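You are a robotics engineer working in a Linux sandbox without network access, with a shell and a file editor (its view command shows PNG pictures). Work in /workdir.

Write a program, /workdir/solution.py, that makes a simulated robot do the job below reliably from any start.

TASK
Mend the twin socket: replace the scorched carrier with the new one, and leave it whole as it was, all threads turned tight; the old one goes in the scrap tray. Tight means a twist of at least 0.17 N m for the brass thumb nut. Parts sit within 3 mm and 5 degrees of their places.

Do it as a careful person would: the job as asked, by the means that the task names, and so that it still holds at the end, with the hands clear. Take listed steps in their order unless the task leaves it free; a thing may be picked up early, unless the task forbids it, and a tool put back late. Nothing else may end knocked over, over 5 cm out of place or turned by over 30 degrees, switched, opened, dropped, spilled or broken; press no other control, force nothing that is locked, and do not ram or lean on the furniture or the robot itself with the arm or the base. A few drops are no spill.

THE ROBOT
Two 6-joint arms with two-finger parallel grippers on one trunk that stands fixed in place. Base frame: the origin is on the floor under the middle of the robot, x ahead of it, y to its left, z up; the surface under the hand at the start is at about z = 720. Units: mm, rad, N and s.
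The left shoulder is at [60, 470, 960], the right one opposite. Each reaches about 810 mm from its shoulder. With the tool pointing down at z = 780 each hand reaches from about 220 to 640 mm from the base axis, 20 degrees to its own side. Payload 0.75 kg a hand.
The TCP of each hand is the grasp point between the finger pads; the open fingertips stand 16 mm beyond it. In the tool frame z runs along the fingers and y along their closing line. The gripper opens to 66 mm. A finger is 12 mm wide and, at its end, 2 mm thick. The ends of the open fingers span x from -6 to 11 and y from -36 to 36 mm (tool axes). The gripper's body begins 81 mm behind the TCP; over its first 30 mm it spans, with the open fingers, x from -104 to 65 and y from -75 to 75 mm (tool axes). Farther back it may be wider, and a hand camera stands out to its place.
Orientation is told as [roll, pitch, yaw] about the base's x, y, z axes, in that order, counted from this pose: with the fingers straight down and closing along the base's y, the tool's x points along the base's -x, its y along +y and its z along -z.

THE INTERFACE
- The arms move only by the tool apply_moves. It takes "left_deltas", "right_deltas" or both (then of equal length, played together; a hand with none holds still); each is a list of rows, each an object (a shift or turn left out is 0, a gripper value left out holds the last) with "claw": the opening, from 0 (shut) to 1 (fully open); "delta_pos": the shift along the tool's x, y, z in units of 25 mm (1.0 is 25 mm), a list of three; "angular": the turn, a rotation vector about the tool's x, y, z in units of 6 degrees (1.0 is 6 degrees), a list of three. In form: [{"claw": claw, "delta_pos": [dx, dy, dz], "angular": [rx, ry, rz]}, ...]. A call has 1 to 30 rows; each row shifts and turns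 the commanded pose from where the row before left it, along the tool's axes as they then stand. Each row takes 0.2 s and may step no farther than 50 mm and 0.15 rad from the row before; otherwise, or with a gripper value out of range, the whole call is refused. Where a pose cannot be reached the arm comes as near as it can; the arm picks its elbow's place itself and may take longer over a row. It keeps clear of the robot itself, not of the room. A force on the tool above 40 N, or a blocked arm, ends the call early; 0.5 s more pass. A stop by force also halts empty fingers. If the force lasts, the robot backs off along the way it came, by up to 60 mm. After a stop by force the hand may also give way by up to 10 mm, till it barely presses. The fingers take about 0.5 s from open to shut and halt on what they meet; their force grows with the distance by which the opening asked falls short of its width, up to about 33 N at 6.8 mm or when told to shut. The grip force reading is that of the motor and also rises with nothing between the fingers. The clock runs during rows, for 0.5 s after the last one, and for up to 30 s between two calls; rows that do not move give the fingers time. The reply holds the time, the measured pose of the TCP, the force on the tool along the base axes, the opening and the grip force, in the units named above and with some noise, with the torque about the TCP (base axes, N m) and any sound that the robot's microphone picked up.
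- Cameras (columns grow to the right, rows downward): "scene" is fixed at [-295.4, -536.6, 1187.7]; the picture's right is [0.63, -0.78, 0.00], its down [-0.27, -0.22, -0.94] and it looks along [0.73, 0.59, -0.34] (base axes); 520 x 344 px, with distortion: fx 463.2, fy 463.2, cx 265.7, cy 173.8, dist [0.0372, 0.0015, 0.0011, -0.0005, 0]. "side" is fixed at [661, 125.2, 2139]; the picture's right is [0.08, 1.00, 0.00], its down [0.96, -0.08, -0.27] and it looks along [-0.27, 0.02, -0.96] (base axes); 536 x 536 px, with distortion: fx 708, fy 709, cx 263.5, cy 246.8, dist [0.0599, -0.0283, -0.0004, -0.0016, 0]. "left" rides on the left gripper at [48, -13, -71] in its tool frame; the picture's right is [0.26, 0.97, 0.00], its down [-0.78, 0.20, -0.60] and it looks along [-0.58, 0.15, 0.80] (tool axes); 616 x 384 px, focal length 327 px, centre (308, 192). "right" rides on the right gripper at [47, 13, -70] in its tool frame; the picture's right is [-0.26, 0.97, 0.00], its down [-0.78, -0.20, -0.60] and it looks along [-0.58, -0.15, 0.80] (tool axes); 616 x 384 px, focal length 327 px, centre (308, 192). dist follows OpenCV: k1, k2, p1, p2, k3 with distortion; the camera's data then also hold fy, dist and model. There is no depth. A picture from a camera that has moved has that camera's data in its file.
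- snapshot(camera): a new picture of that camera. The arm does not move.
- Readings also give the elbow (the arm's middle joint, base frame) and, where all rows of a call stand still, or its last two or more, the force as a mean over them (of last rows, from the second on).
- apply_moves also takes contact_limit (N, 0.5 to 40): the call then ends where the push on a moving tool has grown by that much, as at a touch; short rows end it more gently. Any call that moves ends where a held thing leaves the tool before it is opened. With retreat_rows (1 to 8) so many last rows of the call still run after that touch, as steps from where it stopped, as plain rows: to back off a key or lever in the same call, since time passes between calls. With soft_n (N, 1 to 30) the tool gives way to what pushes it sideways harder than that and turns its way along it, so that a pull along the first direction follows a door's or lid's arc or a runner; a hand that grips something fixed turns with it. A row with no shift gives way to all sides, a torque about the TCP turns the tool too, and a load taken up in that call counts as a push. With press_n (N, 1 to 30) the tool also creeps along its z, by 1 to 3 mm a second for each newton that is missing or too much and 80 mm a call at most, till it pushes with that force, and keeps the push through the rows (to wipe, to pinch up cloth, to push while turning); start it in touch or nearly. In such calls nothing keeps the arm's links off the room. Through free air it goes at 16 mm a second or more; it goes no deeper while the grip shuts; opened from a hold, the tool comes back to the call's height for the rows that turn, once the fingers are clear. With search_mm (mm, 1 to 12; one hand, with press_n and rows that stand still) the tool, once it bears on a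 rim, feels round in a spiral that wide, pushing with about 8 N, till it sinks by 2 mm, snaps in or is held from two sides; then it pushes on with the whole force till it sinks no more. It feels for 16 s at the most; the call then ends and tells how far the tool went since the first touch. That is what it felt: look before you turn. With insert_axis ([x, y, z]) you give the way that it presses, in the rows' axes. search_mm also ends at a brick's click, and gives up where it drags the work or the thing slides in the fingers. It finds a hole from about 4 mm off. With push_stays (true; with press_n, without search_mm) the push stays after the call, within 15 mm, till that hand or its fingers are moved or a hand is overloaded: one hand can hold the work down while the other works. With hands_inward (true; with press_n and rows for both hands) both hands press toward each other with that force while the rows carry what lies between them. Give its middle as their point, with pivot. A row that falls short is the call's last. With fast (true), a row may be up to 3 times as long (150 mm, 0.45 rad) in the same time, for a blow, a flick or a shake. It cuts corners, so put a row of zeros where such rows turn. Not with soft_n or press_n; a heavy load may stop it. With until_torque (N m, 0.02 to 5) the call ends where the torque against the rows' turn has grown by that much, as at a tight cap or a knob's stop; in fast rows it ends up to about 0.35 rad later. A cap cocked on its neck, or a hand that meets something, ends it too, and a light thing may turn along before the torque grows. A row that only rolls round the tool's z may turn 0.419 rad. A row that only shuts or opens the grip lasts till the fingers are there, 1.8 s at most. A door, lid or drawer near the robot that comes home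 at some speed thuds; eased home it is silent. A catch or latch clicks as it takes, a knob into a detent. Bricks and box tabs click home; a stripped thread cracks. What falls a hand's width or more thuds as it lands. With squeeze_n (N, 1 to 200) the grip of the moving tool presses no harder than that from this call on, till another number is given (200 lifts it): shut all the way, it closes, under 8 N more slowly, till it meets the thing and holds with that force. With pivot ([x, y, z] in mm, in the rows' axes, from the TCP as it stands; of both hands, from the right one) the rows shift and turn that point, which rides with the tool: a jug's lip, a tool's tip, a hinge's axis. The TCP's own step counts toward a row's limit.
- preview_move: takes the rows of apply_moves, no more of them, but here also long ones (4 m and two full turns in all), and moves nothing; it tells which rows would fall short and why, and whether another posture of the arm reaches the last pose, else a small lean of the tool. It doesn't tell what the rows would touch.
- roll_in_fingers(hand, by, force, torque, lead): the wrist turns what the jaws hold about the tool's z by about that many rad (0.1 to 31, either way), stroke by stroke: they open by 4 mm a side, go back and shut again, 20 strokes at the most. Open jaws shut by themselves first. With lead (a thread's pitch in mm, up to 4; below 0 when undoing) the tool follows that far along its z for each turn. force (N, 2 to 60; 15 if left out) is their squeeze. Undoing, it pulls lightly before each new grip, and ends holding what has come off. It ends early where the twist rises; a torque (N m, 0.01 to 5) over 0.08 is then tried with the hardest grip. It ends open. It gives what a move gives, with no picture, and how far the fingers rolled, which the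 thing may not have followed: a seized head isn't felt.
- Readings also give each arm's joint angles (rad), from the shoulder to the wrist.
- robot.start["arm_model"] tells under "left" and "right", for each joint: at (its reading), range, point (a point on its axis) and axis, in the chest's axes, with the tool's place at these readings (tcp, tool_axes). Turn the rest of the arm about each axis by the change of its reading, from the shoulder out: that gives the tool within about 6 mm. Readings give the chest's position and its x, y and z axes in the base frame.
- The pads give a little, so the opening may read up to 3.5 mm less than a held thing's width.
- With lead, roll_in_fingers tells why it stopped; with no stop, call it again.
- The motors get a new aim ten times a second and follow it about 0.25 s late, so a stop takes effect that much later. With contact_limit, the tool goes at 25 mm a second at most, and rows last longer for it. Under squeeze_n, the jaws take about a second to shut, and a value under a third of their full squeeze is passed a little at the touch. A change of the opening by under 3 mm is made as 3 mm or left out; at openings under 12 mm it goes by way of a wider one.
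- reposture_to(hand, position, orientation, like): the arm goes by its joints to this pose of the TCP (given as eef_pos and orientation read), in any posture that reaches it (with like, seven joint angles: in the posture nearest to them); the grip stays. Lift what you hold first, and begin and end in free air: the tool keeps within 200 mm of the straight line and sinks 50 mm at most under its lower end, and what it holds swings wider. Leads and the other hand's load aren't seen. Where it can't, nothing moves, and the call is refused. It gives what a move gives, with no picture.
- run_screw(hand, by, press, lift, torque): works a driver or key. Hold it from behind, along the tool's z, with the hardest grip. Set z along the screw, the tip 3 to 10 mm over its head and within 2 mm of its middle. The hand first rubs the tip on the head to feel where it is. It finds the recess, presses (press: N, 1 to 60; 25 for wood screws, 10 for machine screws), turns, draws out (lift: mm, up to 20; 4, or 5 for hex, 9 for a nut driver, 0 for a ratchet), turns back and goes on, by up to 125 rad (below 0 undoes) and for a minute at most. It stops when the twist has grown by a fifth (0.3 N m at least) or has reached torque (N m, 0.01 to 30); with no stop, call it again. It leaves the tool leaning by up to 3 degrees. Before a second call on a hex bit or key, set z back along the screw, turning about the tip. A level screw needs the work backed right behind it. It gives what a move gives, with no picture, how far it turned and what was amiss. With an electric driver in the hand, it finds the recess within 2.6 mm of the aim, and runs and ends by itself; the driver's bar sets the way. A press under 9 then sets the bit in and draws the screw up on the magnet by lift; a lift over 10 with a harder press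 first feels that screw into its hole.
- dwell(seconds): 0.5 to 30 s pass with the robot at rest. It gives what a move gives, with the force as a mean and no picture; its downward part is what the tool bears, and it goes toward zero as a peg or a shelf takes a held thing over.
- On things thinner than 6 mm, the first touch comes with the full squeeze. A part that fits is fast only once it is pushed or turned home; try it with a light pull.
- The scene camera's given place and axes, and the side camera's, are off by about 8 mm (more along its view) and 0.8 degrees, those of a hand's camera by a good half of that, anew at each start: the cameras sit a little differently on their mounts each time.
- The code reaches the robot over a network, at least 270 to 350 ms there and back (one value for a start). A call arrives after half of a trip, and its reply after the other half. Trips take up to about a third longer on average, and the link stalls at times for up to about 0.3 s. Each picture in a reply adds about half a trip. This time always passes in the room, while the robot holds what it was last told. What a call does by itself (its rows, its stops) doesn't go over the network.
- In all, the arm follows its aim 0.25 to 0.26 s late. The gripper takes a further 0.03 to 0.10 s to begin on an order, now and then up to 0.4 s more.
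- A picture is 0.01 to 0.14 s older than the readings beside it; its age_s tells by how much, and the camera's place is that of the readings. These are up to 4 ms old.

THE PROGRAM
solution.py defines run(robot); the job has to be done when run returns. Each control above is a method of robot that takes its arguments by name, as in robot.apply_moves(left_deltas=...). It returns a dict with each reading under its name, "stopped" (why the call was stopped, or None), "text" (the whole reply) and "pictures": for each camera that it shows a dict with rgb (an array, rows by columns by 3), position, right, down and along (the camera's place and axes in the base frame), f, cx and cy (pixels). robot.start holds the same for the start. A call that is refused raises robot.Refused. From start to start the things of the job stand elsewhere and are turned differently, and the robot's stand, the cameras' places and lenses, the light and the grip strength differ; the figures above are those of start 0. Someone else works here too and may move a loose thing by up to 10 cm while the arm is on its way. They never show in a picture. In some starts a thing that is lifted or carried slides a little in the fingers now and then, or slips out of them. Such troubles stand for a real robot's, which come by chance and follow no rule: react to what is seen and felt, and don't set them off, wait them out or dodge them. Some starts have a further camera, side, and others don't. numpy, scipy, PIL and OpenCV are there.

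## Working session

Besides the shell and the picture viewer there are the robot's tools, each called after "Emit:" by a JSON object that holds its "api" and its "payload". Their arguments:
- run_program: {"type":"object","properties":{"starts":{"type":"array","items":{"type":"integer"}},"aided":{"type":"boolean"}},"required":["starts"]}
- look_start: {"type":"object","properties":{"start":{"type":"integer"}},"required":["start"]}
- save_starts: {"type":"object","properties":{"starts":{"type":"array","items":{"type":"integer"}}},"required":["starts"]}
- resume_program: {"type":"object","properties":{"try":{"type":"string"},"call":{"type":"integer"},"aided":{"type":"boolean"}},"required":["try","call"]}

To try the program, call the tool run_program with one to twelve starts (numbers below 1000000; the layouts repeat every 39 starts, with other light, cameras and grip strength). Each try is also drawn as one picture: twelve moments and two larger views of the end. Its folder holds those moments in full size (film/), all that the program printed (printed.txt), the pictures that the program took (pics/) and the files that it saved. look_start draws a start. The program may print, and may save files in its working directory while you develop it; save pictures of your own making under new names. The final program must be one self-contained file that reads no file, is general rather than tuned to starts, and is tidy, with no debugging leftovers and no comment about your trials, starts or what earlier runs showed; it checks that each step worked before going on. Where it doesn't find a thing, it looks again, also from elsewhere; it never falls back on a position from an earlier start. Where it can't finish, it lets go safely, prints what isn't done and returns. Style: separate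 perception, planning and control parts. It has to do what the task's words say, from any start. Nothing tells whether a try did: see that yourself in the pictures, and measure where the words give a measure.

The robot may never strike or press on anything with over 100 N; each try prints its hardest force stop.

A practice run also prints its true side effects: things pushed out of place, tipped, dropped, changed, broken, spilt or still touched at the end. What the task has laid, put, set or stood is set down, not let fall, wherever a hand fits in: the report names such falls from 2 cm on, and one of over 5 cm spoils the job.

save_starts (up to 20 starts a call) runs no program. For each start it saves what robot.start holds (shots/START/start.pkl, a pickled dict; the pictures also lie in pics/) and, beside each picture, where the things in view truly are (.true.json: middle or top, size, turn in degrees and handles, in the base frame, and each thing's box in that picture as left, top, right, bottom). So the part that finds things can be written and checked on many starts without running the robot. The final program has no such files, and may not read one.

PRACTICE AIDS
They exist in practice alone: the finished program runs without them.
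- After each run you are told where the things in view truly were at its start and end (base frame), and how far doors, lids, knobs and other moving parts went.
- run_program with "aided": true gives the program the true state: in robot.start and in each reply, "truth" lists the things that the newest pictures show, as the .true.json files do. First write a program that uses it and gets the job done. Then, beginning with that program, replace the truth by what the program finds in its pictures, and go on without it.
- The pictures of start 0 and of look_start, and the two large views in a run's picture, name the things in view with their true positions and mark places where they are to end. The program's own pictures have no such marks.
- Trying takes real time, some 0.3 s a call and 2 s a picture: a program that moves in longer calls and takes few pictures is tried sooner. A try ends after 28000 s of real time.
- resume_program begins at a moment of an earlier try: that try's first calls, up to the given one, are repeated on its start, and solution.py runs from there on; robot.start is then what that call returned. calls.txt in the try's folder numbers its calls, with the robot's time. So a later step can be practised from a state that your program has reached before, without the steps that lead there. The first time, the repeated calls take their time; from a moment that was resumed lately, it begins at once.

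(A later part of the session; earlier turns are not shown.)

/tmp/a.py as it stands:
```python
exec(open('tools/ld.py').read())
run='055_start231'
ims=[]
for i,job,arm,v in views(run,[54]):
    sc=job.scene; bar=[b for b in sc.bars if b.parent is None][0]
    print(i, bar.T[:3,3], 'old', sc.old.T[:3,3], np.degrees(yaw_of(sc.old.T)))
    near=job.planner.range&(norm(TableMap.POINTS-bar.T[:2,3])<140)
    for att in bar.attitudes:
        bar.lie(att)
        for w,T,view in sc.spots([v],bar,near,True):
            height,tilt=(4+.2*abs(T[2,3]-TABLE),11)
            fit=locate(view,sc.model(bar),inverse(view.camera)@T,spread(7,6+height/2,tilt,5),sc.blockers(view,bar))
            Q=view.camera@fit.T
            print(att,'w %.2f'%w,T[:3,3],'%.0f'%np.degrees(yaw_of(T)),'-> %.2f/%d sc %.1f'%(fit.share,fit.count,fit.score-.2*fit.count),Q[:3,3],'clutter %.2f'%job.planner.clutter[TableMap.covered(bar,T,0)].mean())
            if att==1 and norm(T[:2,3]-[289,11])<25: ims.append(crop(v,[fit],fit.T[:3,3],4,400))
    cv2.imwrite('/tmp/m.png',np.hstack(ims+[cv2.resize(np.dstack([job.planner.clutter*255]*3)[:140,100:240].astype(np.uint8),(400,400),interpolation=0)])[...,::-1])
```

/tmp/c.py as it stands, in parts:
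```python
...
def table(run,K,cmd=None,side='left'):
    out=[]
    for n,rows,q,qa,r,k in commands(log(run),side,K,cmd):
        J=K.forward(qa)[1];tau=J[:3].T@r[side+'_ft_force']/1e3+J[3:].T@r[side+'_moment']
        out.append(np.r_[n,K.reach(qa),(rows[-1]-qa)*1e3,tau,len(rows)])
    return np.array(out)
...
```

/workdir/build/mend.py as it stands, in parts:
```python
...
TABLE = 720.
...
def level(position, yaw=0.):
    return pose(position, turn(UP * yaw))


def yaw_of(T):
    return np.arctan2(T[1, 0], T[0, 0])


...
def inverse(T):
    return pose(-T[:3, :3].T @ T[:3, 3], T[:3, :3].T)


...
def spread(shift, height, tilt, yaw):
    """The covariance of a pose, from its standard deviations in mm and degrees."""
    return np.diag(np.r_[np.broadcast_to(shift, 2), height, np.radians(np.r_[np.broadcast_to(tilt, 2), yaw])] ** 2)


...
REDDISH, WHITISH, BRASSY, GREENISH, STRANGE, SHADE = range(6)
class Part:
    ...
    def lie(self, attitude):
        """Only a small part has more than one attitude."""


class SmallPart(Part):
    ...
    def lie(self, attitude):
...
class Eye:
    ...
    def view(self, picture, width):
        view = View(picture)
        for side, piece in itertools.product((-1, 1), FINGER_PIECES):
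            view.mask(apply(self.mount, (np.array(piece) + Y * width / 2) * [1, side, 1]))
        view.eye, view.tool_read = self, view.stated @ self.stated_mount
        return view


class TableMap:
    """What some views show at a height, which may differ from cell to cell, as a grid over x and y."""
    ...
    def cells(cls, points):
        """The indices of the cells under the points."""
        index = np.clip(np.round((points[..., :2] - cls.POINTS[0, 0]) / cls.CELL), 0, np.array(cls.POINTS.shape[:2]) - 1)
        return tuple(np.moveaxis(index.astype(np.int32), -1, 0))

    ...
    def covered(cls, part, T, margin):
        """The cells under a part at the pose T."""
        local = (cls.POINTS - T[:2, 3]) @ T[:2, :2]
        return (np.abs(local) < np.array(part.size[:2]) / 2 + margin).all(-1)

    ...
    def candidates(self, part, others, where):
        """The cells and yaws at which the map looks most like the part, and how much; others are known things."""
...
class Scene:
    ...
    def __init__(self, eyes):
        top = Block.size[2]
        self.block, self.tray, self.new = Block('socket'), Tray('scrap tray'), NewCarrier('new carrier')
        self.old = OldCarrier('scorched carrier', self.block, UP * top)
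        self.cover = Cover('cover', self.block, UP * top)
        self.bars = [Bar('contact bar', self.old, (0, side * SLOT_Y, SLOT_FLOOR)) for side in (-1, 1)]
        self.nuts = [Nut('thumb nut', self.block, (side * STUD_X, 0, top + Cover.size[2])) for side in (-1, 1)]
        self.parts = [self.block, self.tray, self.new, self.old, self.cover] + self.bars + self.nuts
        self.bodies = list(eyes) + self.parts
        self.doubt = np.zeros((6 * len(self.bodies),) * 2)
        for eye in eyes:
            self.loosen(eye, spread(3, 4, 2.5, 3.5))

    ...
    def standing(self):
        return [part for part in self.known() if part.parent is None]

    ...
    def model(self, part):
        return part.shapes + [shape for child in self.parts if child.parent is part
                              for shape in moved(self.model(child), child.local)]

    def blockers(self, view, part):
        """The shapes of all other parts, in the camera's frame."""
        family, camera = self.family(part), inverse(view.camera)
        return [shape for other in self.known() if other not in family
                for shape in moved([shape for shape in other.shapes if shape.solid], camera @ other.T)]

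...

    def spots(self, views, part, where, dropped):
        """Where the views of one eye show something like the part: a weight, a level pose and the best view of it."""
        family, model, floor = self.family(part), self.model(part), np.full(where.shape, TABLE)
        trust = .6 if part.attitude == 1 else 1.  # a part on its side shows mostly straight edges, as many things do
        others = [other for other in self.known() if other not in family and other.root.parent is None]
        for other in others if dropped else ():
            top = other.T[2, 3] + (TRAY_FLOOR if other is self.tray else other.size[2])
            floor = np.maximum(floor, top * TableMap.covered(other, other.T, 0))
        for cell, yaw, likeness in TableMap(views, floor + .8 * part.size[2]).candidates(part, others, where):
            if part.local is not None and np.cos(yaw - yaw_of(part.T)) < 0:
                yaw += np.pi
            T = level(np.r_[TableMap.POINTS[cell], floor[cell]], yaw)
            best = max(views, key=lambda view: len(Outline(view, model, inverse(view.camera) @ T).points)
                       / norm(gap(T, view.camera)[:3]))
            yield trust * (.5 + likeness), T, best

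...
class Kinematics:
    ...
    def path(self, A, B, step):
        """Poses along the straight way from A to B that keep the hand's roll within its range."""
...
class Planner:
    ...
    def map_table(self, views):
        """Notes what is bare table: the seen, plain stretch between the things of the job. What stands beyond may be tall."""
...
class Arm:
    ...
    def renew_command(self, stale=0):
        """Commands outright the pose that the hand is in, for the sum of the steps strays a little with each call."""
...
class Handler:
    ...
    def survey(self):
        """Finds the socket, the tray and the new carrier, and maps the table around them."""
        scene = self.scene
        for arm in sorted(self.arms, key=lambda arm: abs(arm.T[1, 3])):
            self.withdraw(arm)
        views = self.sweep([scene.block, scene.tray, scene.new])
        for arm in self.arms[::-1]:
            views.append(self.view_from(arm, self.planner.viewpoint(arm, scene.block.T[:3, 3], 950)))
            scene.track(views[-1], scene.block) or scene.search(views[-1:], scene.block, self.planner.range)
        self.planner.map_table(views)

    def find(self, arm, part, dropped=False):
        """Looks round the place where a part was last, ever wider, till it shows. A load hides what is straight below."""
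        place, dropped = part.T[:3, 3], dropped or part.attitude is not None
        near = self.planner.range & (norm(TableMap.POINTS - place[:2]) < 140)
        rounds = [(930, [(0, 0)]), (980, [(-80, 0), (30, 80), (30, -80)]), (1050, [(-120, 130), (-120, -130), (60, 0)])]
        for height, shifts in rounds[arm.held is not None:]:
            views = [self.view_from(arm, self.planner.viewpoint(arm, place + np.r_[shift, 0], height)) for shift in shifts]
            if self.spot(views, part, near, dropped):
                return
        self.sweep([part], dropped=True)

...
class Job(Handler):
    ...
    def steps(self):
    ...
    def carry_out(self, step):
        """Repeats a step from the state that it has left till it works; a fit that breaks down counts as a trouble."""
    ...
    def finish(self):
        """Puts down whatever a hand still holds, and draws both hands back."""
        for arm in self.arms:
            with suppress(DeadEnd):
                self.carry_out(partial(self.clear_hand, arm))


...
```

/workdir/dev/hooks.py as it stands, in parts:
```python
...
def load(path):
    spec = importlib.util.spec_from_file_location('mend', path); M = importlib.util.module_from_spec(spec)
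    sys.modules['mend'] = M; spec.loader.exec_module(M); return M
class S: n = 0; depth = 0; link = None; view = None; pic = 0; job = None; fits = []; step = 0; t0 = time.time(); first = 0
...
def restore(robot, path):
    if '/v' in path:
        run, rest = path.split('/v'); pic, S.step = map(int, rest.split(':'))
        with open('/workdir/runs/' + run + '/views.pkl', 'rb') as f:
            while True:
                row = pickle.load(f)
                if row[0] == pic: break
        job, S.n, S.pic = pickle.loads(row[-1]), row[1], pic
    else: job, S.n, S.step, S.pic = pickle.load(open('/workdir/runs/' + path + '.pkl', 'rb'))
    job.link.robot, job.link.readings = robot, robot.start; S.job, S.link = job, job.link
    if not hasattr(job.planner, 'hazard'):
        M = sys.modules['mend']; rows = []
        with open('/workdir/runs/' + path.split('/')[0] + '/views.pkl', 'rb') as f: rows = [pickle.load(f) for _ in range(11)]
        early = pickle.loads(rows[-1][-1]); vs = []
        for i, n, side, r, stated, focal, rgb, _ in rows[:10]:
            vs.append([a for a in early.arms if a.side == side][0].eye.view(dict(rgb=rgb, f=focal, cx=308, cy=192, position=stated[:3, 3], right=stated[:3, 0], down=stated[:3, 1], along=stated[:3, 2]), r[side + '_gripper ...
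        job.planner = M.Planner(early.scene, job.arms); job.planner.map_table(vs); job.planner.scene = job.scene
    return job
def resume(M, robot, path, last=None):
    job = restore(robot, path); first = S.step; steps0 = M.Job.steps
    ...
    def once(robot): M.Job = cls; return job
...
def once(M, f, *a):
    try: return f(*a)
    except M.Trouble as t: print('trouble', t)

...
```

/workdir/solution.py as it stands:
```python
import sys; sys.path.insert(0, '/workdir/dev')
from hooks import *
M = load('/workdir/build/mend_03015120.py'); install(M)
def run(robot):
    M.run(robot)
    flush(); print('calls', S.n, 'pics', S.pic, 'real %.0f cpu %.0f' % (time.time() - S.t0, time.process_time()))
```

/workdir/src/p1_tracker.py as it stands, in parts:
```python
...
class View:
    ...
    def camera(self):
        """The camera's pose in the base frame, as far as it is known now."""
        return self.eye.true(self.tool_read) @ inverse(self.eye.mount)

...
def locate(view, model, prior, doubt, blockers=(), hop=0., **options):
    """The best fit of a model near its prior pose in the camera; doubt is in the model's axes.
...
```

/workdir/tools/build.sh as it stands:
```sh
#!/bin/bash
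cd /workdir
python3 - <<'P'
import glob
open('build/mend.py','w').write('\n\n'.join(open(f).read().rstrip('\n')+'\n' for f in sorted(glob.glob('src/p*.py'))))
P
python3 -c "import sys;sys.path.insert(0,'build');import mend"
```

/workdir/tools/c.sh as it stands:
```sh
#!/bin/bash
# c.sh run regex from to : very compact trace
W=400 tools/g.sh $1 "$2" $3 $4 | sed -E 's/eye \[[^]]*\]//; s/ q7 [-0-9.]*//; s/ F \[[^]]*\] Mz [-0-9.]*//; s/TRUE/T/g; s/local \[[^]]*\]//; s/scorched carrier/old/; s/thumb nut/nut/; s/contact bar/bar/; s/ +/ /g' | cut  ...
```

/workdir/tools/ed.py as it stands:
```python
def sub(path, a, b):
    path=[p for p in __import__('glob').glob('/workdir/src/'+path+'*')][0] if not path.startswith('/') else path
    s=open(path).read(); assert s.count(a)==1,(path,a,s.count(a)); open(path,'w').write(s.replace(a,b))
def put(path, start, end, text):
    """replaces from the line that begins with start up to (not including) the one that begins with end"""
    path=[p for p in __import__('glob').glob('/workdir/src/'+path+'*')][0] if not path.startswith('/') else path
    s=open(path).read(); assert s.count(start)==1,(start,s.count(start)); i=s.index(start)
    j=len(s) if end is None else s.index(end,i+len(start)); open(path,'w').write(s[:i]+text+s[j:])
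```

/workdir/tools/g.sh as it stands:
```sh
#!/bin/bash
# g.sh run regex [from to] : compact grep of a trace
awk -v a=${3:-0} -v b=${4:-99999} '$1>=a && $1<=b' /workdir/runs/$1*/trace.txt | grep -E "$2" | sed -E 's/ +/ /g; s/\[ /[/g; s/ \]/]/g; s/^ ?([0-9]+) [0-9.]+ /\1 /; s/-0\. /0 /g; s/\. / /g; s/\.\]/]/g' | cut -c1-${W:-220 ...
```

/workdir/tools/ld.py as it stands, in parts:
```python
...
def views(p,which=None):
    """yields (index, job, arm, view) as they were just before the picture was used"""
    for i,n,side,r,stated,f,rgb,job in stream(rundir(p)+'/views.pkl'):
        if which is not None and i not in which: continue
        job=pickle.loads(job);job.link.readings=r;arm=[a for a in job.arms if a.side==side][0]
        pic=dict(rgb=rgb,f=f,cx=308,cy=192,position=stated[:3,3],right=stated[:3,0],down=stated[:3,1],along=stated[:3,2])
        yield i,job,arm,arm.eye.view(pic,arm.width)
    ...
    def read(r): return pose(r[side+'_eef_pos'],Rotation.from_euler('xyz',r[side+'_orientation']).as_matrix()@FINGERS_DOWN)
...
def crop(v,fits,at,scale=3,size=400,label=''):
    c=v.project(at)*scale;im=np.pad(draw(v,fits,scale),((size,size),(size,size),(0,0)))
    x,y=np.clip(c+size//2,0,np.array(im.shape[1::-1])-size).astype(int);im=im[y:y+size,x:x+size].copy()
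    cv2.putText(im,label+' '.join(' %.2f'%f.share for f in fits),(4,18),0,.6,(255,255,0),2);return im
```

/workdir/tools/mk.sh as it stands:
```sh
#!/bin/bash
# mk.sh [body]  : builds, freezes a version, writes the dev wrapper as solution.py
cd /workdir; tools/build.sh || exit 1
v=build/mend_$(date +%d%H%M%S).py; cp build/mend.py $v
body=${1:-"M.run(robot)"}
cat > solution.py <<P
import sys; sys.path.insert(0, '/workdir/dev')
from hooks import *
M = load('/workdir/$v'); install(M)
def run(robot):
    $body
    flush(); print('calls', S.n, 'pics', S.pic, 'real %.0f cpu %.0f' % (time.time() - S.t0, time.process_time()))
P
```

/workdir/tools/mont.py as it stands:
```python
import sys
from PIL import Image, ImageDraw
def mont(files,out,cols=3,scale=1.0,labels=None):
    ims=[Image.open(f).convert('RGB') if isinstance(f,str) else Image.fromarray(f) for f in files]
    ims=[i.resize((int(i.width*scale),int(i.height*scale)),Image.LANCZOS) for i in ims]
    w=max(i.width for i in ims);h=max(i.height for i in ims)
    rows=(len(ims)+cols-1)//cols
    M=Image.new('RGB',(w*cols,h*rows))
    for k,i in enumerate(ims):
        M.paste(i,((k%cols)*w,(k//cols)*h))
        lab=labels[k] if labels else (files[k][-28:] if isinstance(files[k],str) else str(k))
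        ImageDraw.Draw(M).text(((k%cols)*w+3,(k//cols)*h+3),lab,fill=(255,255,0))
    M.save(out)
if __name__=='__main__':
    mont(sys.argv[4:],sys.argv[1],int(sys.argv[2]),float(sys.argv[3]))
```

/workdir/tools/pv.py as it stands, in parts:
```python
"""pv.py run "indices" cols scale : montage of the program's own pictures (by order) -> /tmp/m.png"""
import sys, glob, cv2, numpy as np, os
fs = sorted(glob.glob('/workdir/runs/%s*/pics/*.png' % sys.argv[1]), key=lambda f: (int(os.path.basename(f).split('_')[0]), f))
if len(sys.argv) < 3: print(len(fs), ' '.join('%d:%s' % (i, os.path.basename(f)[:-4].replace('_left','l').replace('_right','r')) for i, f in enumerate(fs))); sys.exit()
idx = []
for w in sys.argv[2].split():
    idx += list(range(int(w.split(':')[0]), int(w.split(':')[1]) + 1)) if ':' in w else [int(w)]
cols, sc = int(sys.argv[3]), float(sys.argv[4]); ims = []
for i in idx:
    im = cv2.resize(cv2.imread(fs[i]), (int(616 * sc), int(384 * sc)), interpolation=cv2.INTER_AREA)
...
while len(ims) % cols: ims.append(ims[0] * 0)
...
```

View /tmp/m.png

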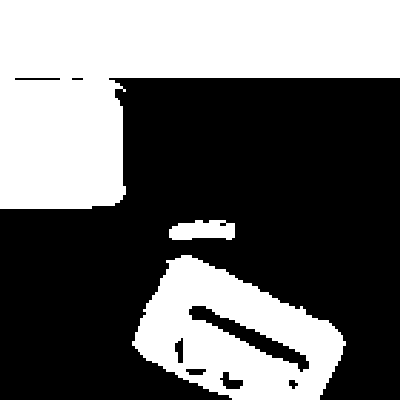

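```bash
cd /workdir && cat > /tmp/b.py <<'E'
exec(open('tools/ld.py').read())
run='055_start231'
rows=[]
for i,job,arm,v in views(run,[54,58]):
    sc=job.scene
    tm=TableMap([v],TABLE+23.)
    c=TableMap.cells(np.array([300.,11]));s=np.s_[c[0]-22:c[0]+32,c[1]-27:c[1]+27]
    ims=[cv2.resize(np.dstack([tm.kinds[...,k][s]*255]*3).astype(np.uint8),(300,300),interpolation=0) for k in (BRASSY,STRANGE,WHITISH)]
    bar=[b for b in sc.bars if b.parent is None][0];bar.lie(1)
    best=None
    for yaw in (8,188):
        T=level((289,11,737),np.radians(yaw))
        fit=locate(v,sc.model(bar),inverse(v.camera)@T,spread(7,6+3.5,11,5),sc.blockers(v,bar));Q=v.camera@fit.T
        print(i,yaw,'%.2f/%d sc %.1f'%(fit.share,fit.count,fit.score-.2*fit.count),Q[:3,3],'%.0f'%np.degrees(yaw_of(Q)))
        ims.append(crop(v,[fit],fit.T[:3,3],3,300)[...,::-1])
    rows.append(np.hstack(ims))
cv2.imwrite('/tmp/m.png',np.vstack(rows))
E
python3 /tmp/b.py; sed -n '/^def contrast/,/^class Shape/p' src/p1_tracker.py | head -50
```

```text
54 8 0.84/59 sc 22.8 [284.9  13.8 733.8] 10
54 188 0.84/70 sc 26.9 [284.7  12.1 736.8] -171
58 8 0.94/32 sc 15.6 [288.8  12.9 735.6] 8
58 188 0.93/32 sc 15.5 [288.8  12.9 735.6] -172
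def contrast(channel, fall):
    """How much of an edge each point has; fall(channel) tells how a channel falls off outward there."""
    own, metal = fall(channel), channel == METAL
    return np.where(metal, np.hypot(own, .4 * fall(np.full_like(channel, LIGHT))), own) if metal.any() else own


class Outline:
    """The edge points of a model that the camera sees. T and the blockers are in the camera's frame."""

    def __init__(self, view, model, T, blockers=(), margin=3):
        eye, rows = inverse(T)[:3, 3], [np.zeros((0, 13))]
        body = -1
        for index, shape in enumerate(model):
            body = body if shape.sunk else index
            if shape.channel is not None:
                edges, R = shape.edges(apply(inverse(shape.at), eye)), shape.at[:3, :3]
                rows.append(np.c_[apply(shape.at, edges[:, :3]), edges[:, 3:6] @ R.T, edges[:, 6:] @ R.T,
                                  np.tile([shape.channel, shape.weight, index, body], (len(edges), 1))])
        rows = np.vstack(rows)
        keep = (apply(T, rows[:, :3])[:, 2] > 15) & view.sees(view.project(apply(T, rows[:, :3])), margin)
        for index, shape in enumerate(list(model) + moved(blockers, inverse(T))):
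            if shape.solid:
                local = inverse(shape.at)
                keep &= ~shape.hides(apply(local, rows[:, :3]), apply(local, eye)) | (rows[:, 11:] == index).any(1)
        rows = rows[keep]
        self.points, self.channel, self.weight = rows[:, :3], rows[:, 9].astype(int), rows[:, 10]
        self.shape = rows[:, 11].astype(int)
        self.uv = view.project(apply(T, self.points))
        self.along = unit(view.project(apply(T, self.points + .1 * rows[:, 3:6])) - self.uv)
        normal = self.along[:, ::-1] * [-1, 1]
        outward = view.project(apply(T, self.points + .1 * rows[:, 6:9])) - self.uv
        self.normal = normal * np.sign((outward * normal).sum(1, keepdims=True) + 1e-12)

    def peaks(self, view, reach):
        """The offsets along each normal at which the picture has a fitting edge, and how clear each is."""
        steps = np.arange(-reach - 1.5, reach + 2.)
        uv = ((self.uv + np.array([-1.2, 0, 1.2])[:, None, None] * self.along)[:, :, None]
              + self.normal[:, None] * steps[:, None])

        def fall(channel):
            index = [uv[..., 1], uv[..., 0], np.broadcast_to(channel[:, None], uv.shape[:3])]
            return -np.diff(map_coordinates(view.planes, index, order=1, mode='nearest').mean(0)).T

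        drop = contrast(self.channel, fall).T
        a, b, c = drop[:, :-2], drop[:, 1:-1], drop[:, 2:]
        at = steps[1:-2] + .5 + np.clip(.5 * (a - c) / np.minimum(a - 2 * b + c, -1e-6), -.5, .5)
        seen = view.sees(self.uv[:, None] + self.normal[:, None] * at[..., None], 1)
        strength = np.where((b > a) & (b >= c) & (b > 0) & seen, b, 0)
        best = np.argsort(-strength, axis=1)[:, :3]
        at, strength = np.take_along_axis(at, best, 1), np.take_along_axis(strength, best, 1)
```

View /tmp/m.png

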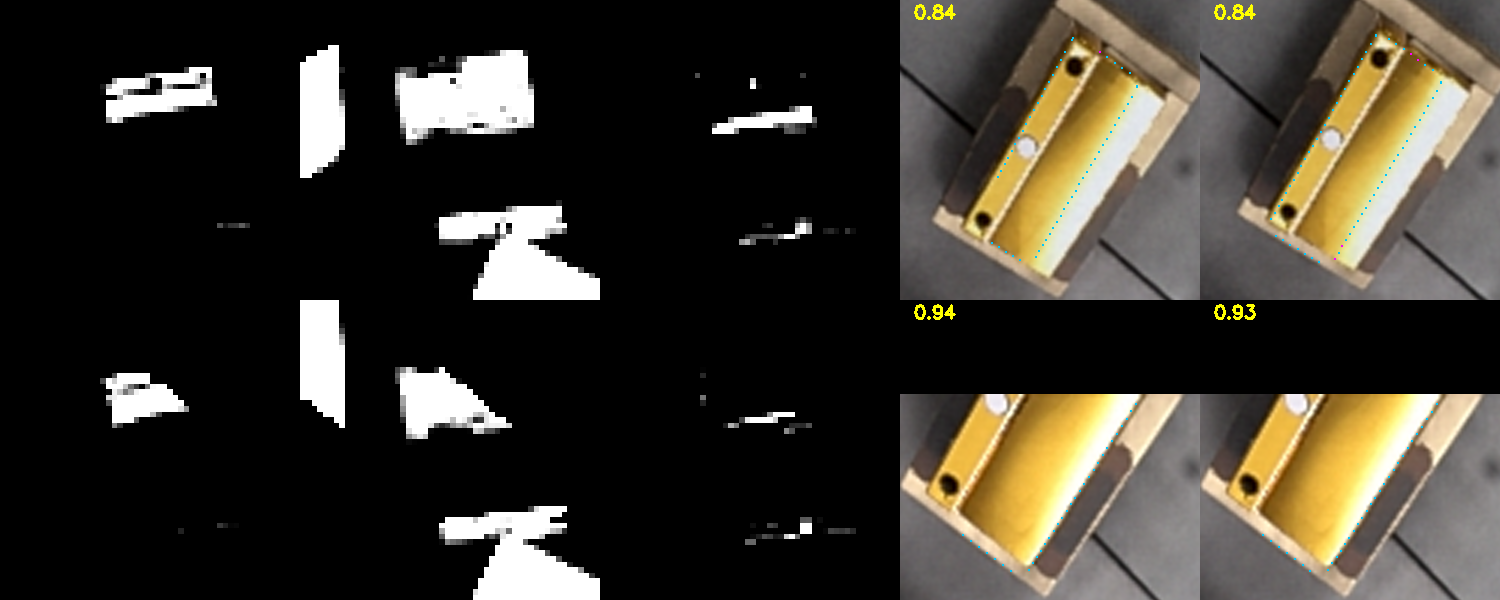

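```bash
cd /workdir && cp -r src /tmp/src_055 && python3 - <<'E'
exec(open('tools/ed.py').read())
sub('p2', """        for cell, yaw, likeness in TableMap(views, floor + .8 * part.size[2]).candidates(part, others, where):
""", """        table = TableMap(views, floor + .8 * part.size[2])
        table.kinds[self.backdrop & isinstance(part, SmallPart)] = 0
        for cell, yaw, likeness in table.candidates(part, others, where):
""")
sub('p2', """        self.doubt = np.zeros((6 * len(self.bodies),) * 2)
""", """        self.doubt, self.backdrop = np.zeros((6 * len(self.bodies),) * 2), False
""")
sub('p2', """    def spots(self, views, part, where, dropped):
""", """    def note_backdrop(self, views):
        \"\"\"Notes how the other things on the table show, so that none of them is later taken for a small part.\"\"\"
        shows = TableMap(views, TABLE + 8).kinds > .4
        shows[np.any([TableMap.covered(part, part.T, 20) for part in self.standing()], axis=0)] = False
        self.backdrop = cv2.dilate(np.uint8(shows), np.ones((7, 7))) > 0

    def spots(self, views, part, where, dropped):
""")
sub('p5', """        self.planner.map_table(views)
""", """        scene.note_backdrop(views)
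        self.planner.map_table(views)
""")
s=open('dev/hooks.py').read()
a="    return job\ndef resume("
s=s.replace(a,"    patch(job, path.split('/')[0])\n"+a)
s+='''
def patch(job, run):
    """gives an older checkpoint its backdrop"""
    if hasattr(job.scene, 'backdrop'): return
    with open('/workdir/runs/' + run + '/views.pkl', 'rb') as f: rows = [pickle.load(f) for _ in range(11)]
    early = pickle.loads(rows[-1][-1])
    vs = [[a for a in early.arms if a.side == side][0].eye.view(dict(rgb=rgb, f=focal, cx=308, cy=192, position=stated[:3, 3], right=stated[:3, 0], down=stated[:3, 1], along=stated[:3, 2]), r[side + '_gripper_width']) for i, n, side, r, stated, focal, rgb, _ in rows[:10]]
    early.scene.note_backdrop(vs); job.scene.backdrop = early.scene.backdrop
'''
open('dev/hooks.py','w').write(s)
E
tools/build.sh; sed -i "s/    sc=job.scene; bar=/    hooks.patch(job,run); sc=job.scene; bar=/; s/views(run,\[54\])/views(run,[54,58])/; s/^    cv2.imwrite.*//" /tmp/a.py; sed -i "s/    print(i, bar.T/    bar.lie(None); bar.local=level((299,10,720),1.64); print(i, bar.T/" /tmp/a.py; python3 /tmp/a.py
```

```text
54 [299.  10. 720.] old [289.   11.1 720. ] 94.4598641477487
None w 0.70 [285. -51. 720.] 6 -> 0.46/129 sc -4.8 [288.7 -63.7 726.5] clutter 0.31
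None w 0.68 [291.  21. 737.] 96 -> 0.58/122 sc 11.1 [285.1  16.9 739.5] clutter 0.00
1 w 0.42 [ 333. -108.  720.] 18 -> 0.49/98 sc -2.3 [ 321.5 -107.2  719.7] clutter 0.71
1 w 0.41 [291.  15. 737.] 24 -> 0.57/56 sc 5.6 [288.3  14.7 735.6] clutter 0.00
2 w 0.70 [285. -51. 720.] 96 -> 0.58/96 sc 6.7 [289.  -64.7 724.6] clutter 0.31
2 w 0.68 [291.  21. 737.] -174 -> 0.85/70 sc 26.1 [300.1  18.8 730.4] clutter 0.00
58 [299.  10. 720.] old [289.   11.1 720. ] 94.50326242558678
None w 0.87 [267. -54. 720.] 180 -> 0.51/136 sc 6.6 [260.9 -61.5 718.9] clutter 0.67
None w 0.86 [294.   9. 737.] 96 -> 0.44/87 sc -3.7 [290.3  12.3 725.8] clutter 0.00
None w 0.80 [288. -54. 720.] 174 -> 0.38/86 sc -8.2 [286.4 -62.7 721.2] clutter 0.69
None w 0.74 [291.  30. 737.] 96 -> 0.71/118 sc 25.1 [301.   24.  740.7] clutter 0.00
None w 0.73 [300. -12. 737.] 114 -> 0.31/97 sc -17.4 [301.5   6.  728.5] clutter 0.00
1 w 0.42 [294.   3. 737.] 0 -> 0.59/66 sc 7.9 [289.6   4.9 735.7] clutter 0.00
2 w 0.87 [267. -54. 720.] -90 -> 0.64/91 sc 12.4 [265.9 -64.  725.3] clutter 0.67
2 w 0.86 [294.   9. 737.] -174 -> 0.49/98 sc 2.8 [301.6   7.1 743. ] clutter 0.00
2 w 0.75 [297. -54. 720.] -90 -> 0.44/53 sc -2.0 [294.4 -62.1 721.8] clutter 0.72
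2 w 0.69 [390. 105. 720.] 156 -> 0.44/98 sc -1.6 [394.3 112.4 724.3] clutter 0.00
2 w 0.69 [291. -24. 737.] 174 -> 0.19/87 sc -24.2 [301.8 -26.2 734.9] clutter 0.00
```

```bash
cd /workdir && python3 - <<'E'
exec(open('tools/ed.py').read())
sub('p5', "        place, dropped = part.T[:3, 3], dropped or part.attitude is not None\n",
 "        place = part.T[:3, 3]\n        dropped = dropped or part.attitude is not None or place[2] > TABLE + 10\n")
s=open('dev/hooks.py').read()
s+='''
def after_slip(M, robot, path, last):
    job = restore(robot, path); first = S.step
    for arm in job.arms: arm.command, arm.staleness = arm.read, np.inf
    job.working.renew_command(); once(M, job.recover)
    try:
        for name, step in job.steps()[first:last]: job.carry_out(step)
    except M.DeadEnd as e: print('dead end', e)
    job.finish()
'''
open('dev/hooks.py','w').write(s)
E
tools/mk.sh "after_slip(M, robot, '055_start231/v053:7', 9)"; sed -n 363,366p runs/055_start231/calls.txt
```

```text
363 677.0 s snapshot
364 680.3 s apply_moves
365 681.4 s reposture_to
366 682.9 s apply_moves
```

Emit:
{"api": "resume_program", "payload": {"try": "055_start231", "call": 365, "aided": true}}

```text
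start 231: the program ran to its end; ended at 974 s after 161 calls; force stops 0; side effects: none; picture: runs/056_start231/film.png
truly, at the start (base frame, mm): socket block middle [477.0, 68.0, 757.0], turned -116.0 degrees; new carrier middle [385.0, 335.0, 733.0], turned -11.0 degrees; socket cover middle [477.0, 68.0, 760.0], turned -116.0 degrees; brass thumb nut middle [504.0, 122.0, 786.0], turned -116.0 degrees; brass thumb nut middle [451.0, 14.0, 786.0], turned -116.0 degrees; scrap tray top [272.0, -134.0, 724.0], turned -88.0 degrees; clothes peg middle [360.0, 30.0, 725.0], turned -85.0 degrees; scrap tray middle [272.0, -134.0, 734.0], turned -88.0 degrees; spares board middle [314.0, 322.0, 723.0], turned -114.0 degrees; tool drawer middle [353.0, -206.0, 606.0], slid to 0.0 (shut 0.0, open 260.0); cream plug of the power strip middle [635.0, -35.0, 743.0], turned -139.0 degrees; tape drawer middle [353.0, 331.0, 606.0], slid to 0.0 (shut 0.0, open 260.0)
truly, at the end (base frame, mm): socket block middle [453.0, 99.0, 757.0], turned -115.0 degrees; new carrier middle [453.0, 98.0, 748.0], turned -115.0 degrees; socket cover middle [279.0, 164.0, 740.0], turned -114.0 degrees; contact bar middle [444.0, 102.0, 758.0], turned -116.0 degrees; contact bar middle [462.0, 94.0, 758.0], turned 65.0 degrees; brass thumb nut middle [372.0, 200.0, 726.0], turned 119.0 degrees; brass thumb nut middle [336.0, 130.0, 726.0], turned -129.0 degrees; scorched carrier middle [285.0, 10.0, 728.0], turned -82.0 degrees; scrap tray top [272.0, -134.0, 724.0], turned -88.0 degrees; spares board middle [314.0, 322.0, 723.0], turned -114.0 degrees; scrap tray middle [272.0, -134.0, 734.0], turned -88.0 degrees; leaflet middle [637.0, 427.0, 853.0], turned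 -86.0 degrees; tape drawer middle [353.0, 331.0, 606.0], slid to 0.0 (shut 0.0, open 260.0)
truly, parts that move: tool drawer slides from 0 (shut) to 260 (open) mm: 0 at the start, 0 to 0 on the way, 0 at the end; tape drawer slides from 0 (shut) to 260 (open) mm: 0 at the start, 0 to 0 on the way, 0 at the end
trouble the contact bar has slipped out
calls 524 pics 76 real 715 cpu 13
```

```bash
cd /workdir && W=140 tools/c.sh 056_start231 "search|attitudes|identify|plan grasp|track bar|measure bar|TROUBLE|lower|>lift" 363 470 | head -32; python3 tools/pv.py 056_start231 "0:11" 4 0.5 /tmp/m.png
```

```text
367 search bar ok 0.84/71 d [8.9 -1.1 11.7 -9.9 7.6 95.5] 
371 attitudes None:0,0,0,0 1:18,0,2,0 2:7,0,6,0
371 identify bar ok 0.31/88 d [10.8 4.5 3 2.1 -10.5 -2.9] A1 T [289, 11, 741] y-82 t90 err [0.4 1.6 -4.6] -0.8
371 !!! TROUBLE the bar has slipped out
371 plan grasp (1069.26,right,[8.2 0 18.7]) lean 48
371 plan grasp (30.08,left,[0 0 18.7]) lean 0
389 lower 2 left [0 -0.5 0.2 0.7 -1.9 0] l at [290.2 12 754.1] w 65.8 
392 >lift left bar
405 lower 4 left [1.5 -0.7 -2.3 -5.8 -5.9 -0.5] l at [445.9 273.6 735.1] w 57.2 A1 T [445, 273, 724] y-171 t90 err [0.6 2.2 -2.4] -0.6
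408 plan grasp (6.38,left,[7.1 0 15.5]) lean 40
421 lower 2 left [0.6 0.5 0.3 1.5 -2 0.5] l at [444.6 282.1 735.8] w 66.0 
428 >lift left bar
441 lower 3 left [2.1 0.8 1.1 -2.3 -0.9 4.3] l at [445.6 299.8 738.9] w 57.2 A0 T [447, 288, 731] y4 t1 err [-0.7 -1 -0] -1.2
448 attitudes None:50,0,50,0 1:0,20,0,20 2:0,29,0,29
448 identify bar ok 0.75/98 d [5.1 7.8 0.6 6.7 0.6 0.9] T [448, 288, 730] y4 t0 err [3.1 7.7 0.6] -0.2
448 plan grasp (1.29,left,[0 0 28.7]) lean 0
448 plan grasp (0.32,left,[0 0 28.7]) lean 0
461 lower 2 left [0.2 -1.1 0.5 -4.5 -3 0.5] l at [451.2 292.4 750] w 14.8 
465 >lift left bar
```

View /tmp/m.png

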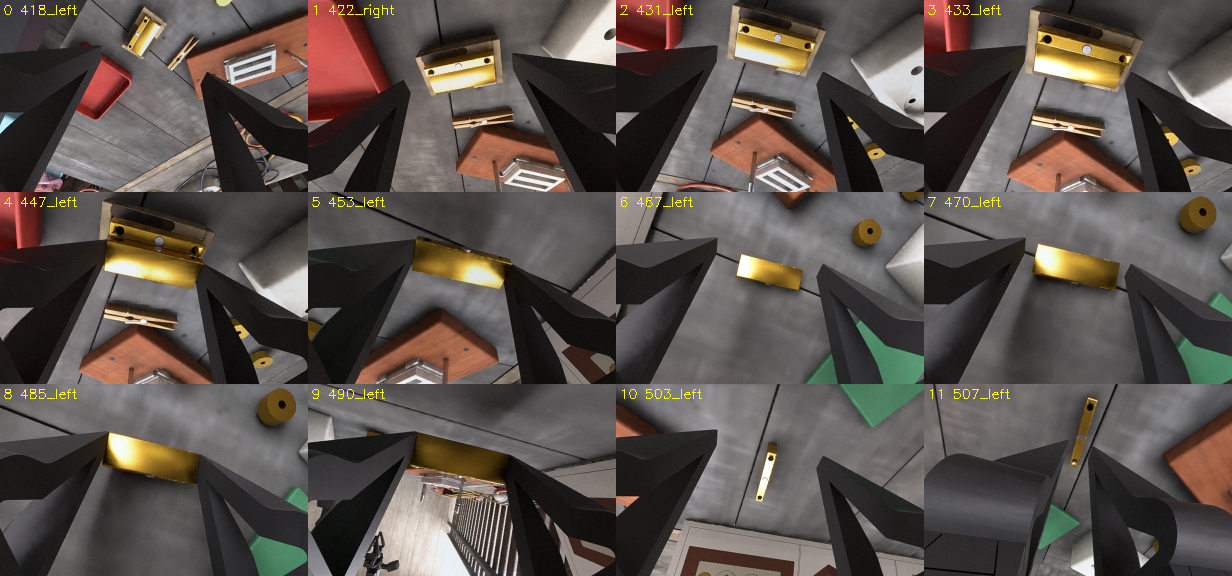

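```bash
cd /workdir && cat > /tmp/c.py <<'E'
exec(open('tools/ld.py').read())
import os, types
from multiprocessing import Pool
def one(run):
    job=types.SimpleNamespace(scene=types.SimpleNamespace());hooks.patch(job,run);b=job.scene.backdrop
    im=np.dstack([b[...,STRANGE]*120,b[...,BRASSY]*255,b[...,BRASSY]*255]).astype(np.uint8)[15:165,60:350]
    cv2.putText(im,run[-3:],(2,12),0,.4,(255,255,255),1);return cv2.copyMakeBorder(im,1,1,1,1,0,value=(255,255,255))
runs=[os.path.basename(r) for r in sorted(glob.glob('runs/051*')+glob.glob('runs/047*')+glob.glob('runs/055*'))][:25]
with Pool(4) as p: ims=p.map(one,runs)
cv2.imwrite('/tmp/m.png',np.vstack([np.hstack(ims[i:i+5]) for i in range(0,25,5)]))
E
python3 /tmp/c.py; W=130 tools/c.sh 055_start235 "search nut|identify|TROUBLE" 0 2000 | head -16
```

```text
197 !!! TROUBLE stopped in row 7 (left hand): the held thing left the tool; the commanded pose is now the measured one
203 identify nut ok 0.80/99 d [5.5 4.3 -1.1 3.9 3.3 -3.4] 
203 !!! TROUBLE the nut has slipped out
720 identify nut ok 0.31/101 d [4.3 -0.6 -1.2 -5.1 -1.8 0.6] A1 T [428, 432, 732] y-20 t90 err [-15.2 1.7 -1.1] 29.9
720 !!! TROUBLE the nut was not where it had been
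759 identify nut ok 0.36/100 d [-3.1 -0.6 1.5 3.2 0.2 -177.6] A1 T [397, 391, 732] y-21 t90 err [-17.7 4.5 0.3] 89.9
759 !!! TROUBLE the nut was not where it had been
822 identify nut ok 0.74/99 d [4 -8.8 3.3 -0.4 -0.4 90.8] A2 T [329, 305, 726] y105 t180 err [-7.8 -3.9 3.3] 64.2
833 identify nut ok 0.69/99 d [-10.3 -6.5 -1.1 -6.4 -5 -0.4] A2 T [329, 305, 726] y105 t180 err [-6.9 -3.2 1.9] 87.8
833 !!! TROUBLE the nut was not where it had been
858 !!! TROUBLE something is in the way of the nut
865 !!! TROUBLE something is in the way of the nut
916 identify nut ok 0.53/99 d [1.7 -7.7 0.5 2 0.5 0.5] T [346, 254, 726] y-1 t0 err [-26.9 -3.9 0.5] 63.5
```

View /tmp/m.png

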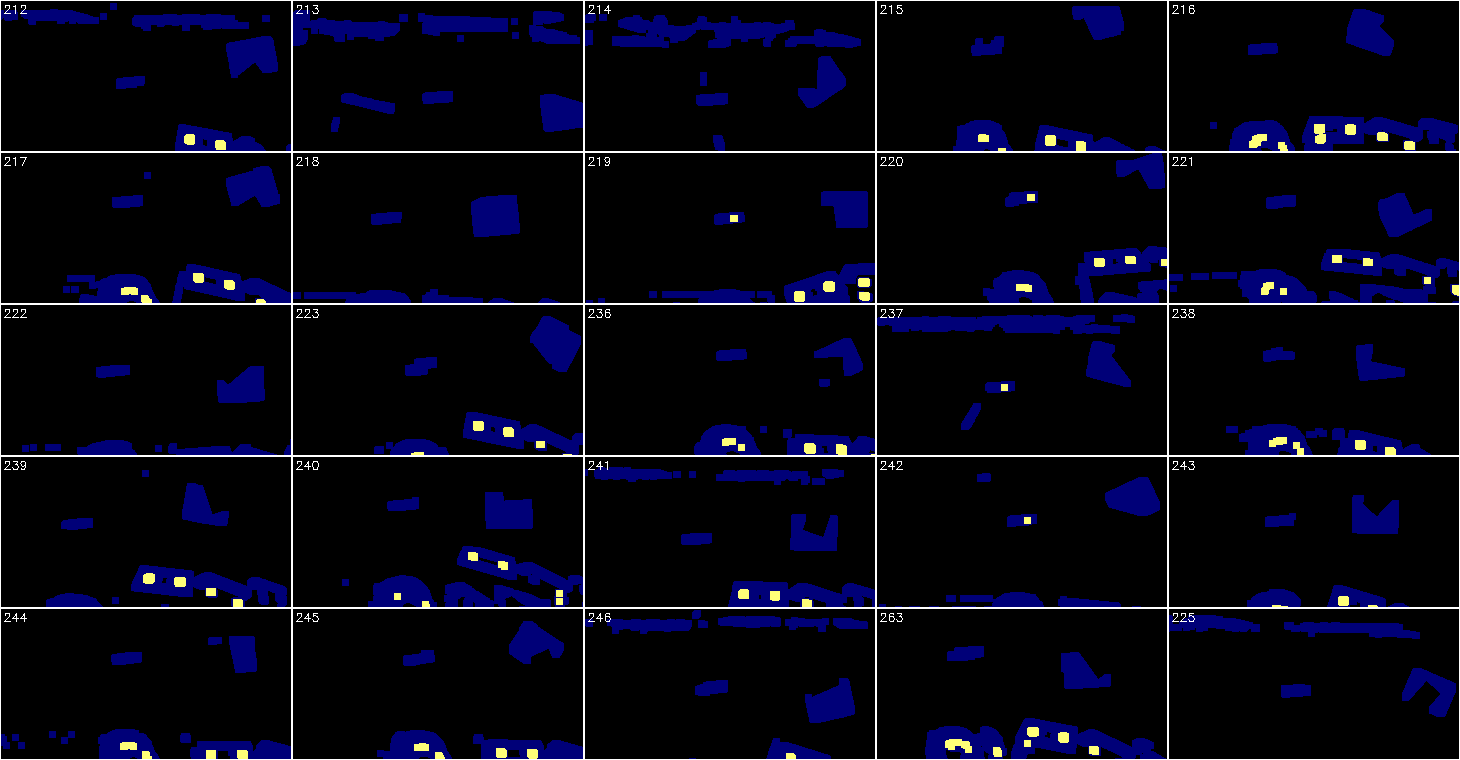

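```bash
cd /workdir && tools/build.sh && cp build/mend.py solution.py && cp solution.py /tmp/mend_057.py && python3 -c "import ast;ast.parse(open('solution.py').read())" && diff /tmp/mend_052.py solution.py; awk '{ if (length > m) m = length } END { print m }' solution.py; grep -n -i "truth\|pickle\|open(\|start [0-9]\|debug" solution.py
```

```text
430c430
<     tip_height, opening, squeeze, depth = 4., 66., 20., GUIDE_HEIGHT
---
>     tip_height, opening, closing, squeeze, depth = 4., 66., 0., 20., GUIDE_HEIGHT
567a568
>     closing = 34.  # should it slip, the jaws then stay clear of the bars in it
721c722
<         self.doubt = np.zeros((6 * len(self.bodies),) * 2)
---
>         self.doubt, self.backdrop = np.zeros((6 * len(self.bodies),) * 2), False
807a809,814
>     def note_backdrop(self, views):
>         """Notes how the other things on the table show, so that none of them is later taken for a small part."""
>         shows = TableMap(views, TABLE + 8).kinds > .4
>         shows[np.any([TableMap.covered(part, part.T, 20) for part in self.standing()], axis=0)] = False
>         self.backdrop = cv2.dilate(np.uint8(shows), np.ones((7, 7))) > 0
> 
816c823,825
<         for cell, yaw, likeness in TableMap(views, floor + .8 * part.size[2]).candidates(part, others, where):
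---
>         table = TableMap(views, floor + .8 * part.size[2])
>         table.kinds[self.backdrop & isinstance(part, SmallPart)] = 0
>         for cell, yaw, likeness in table.candidates(part, others, where):
1311,1313c1320,1324
<     def grip(self, opening, squeeze=HARDEST_GRIP):
<         self.link.call('apply_moves', **{f'{self.side}_deltas': [{'claw': opening / FULL_OPENING}]}, squeeze_n=squeeze)
<         self.gripping = opening == 0
---
>     def grip(self, opening, squeeze=None):
>         """Sets the jaws' opening; a squeeze is given when they are to hold something."""
>         rows = [{'claw': opening / FULL_OPENING}]
>         self.link.call('apply_moves', **{f'{self.side}_deltas': rows}, squeeze_n=squeeze or HARDEST_GRIP)
>         self.gripping = squeeze is not None
1543a1555
>         scene.note_backdrop(views)
1548c1560,1561
<         place, dropped = part.T[:3, 3], dropped or part.attitude is not None
---
>         place = part.T[:3, 3]
>         dropped = dropped or part.attitude is not None or place[2] > TABLE + 10
1621c1634
<         arm.grip(0, squeeze)
---
>         arm.grip(part.closing, squeeze)
126
```

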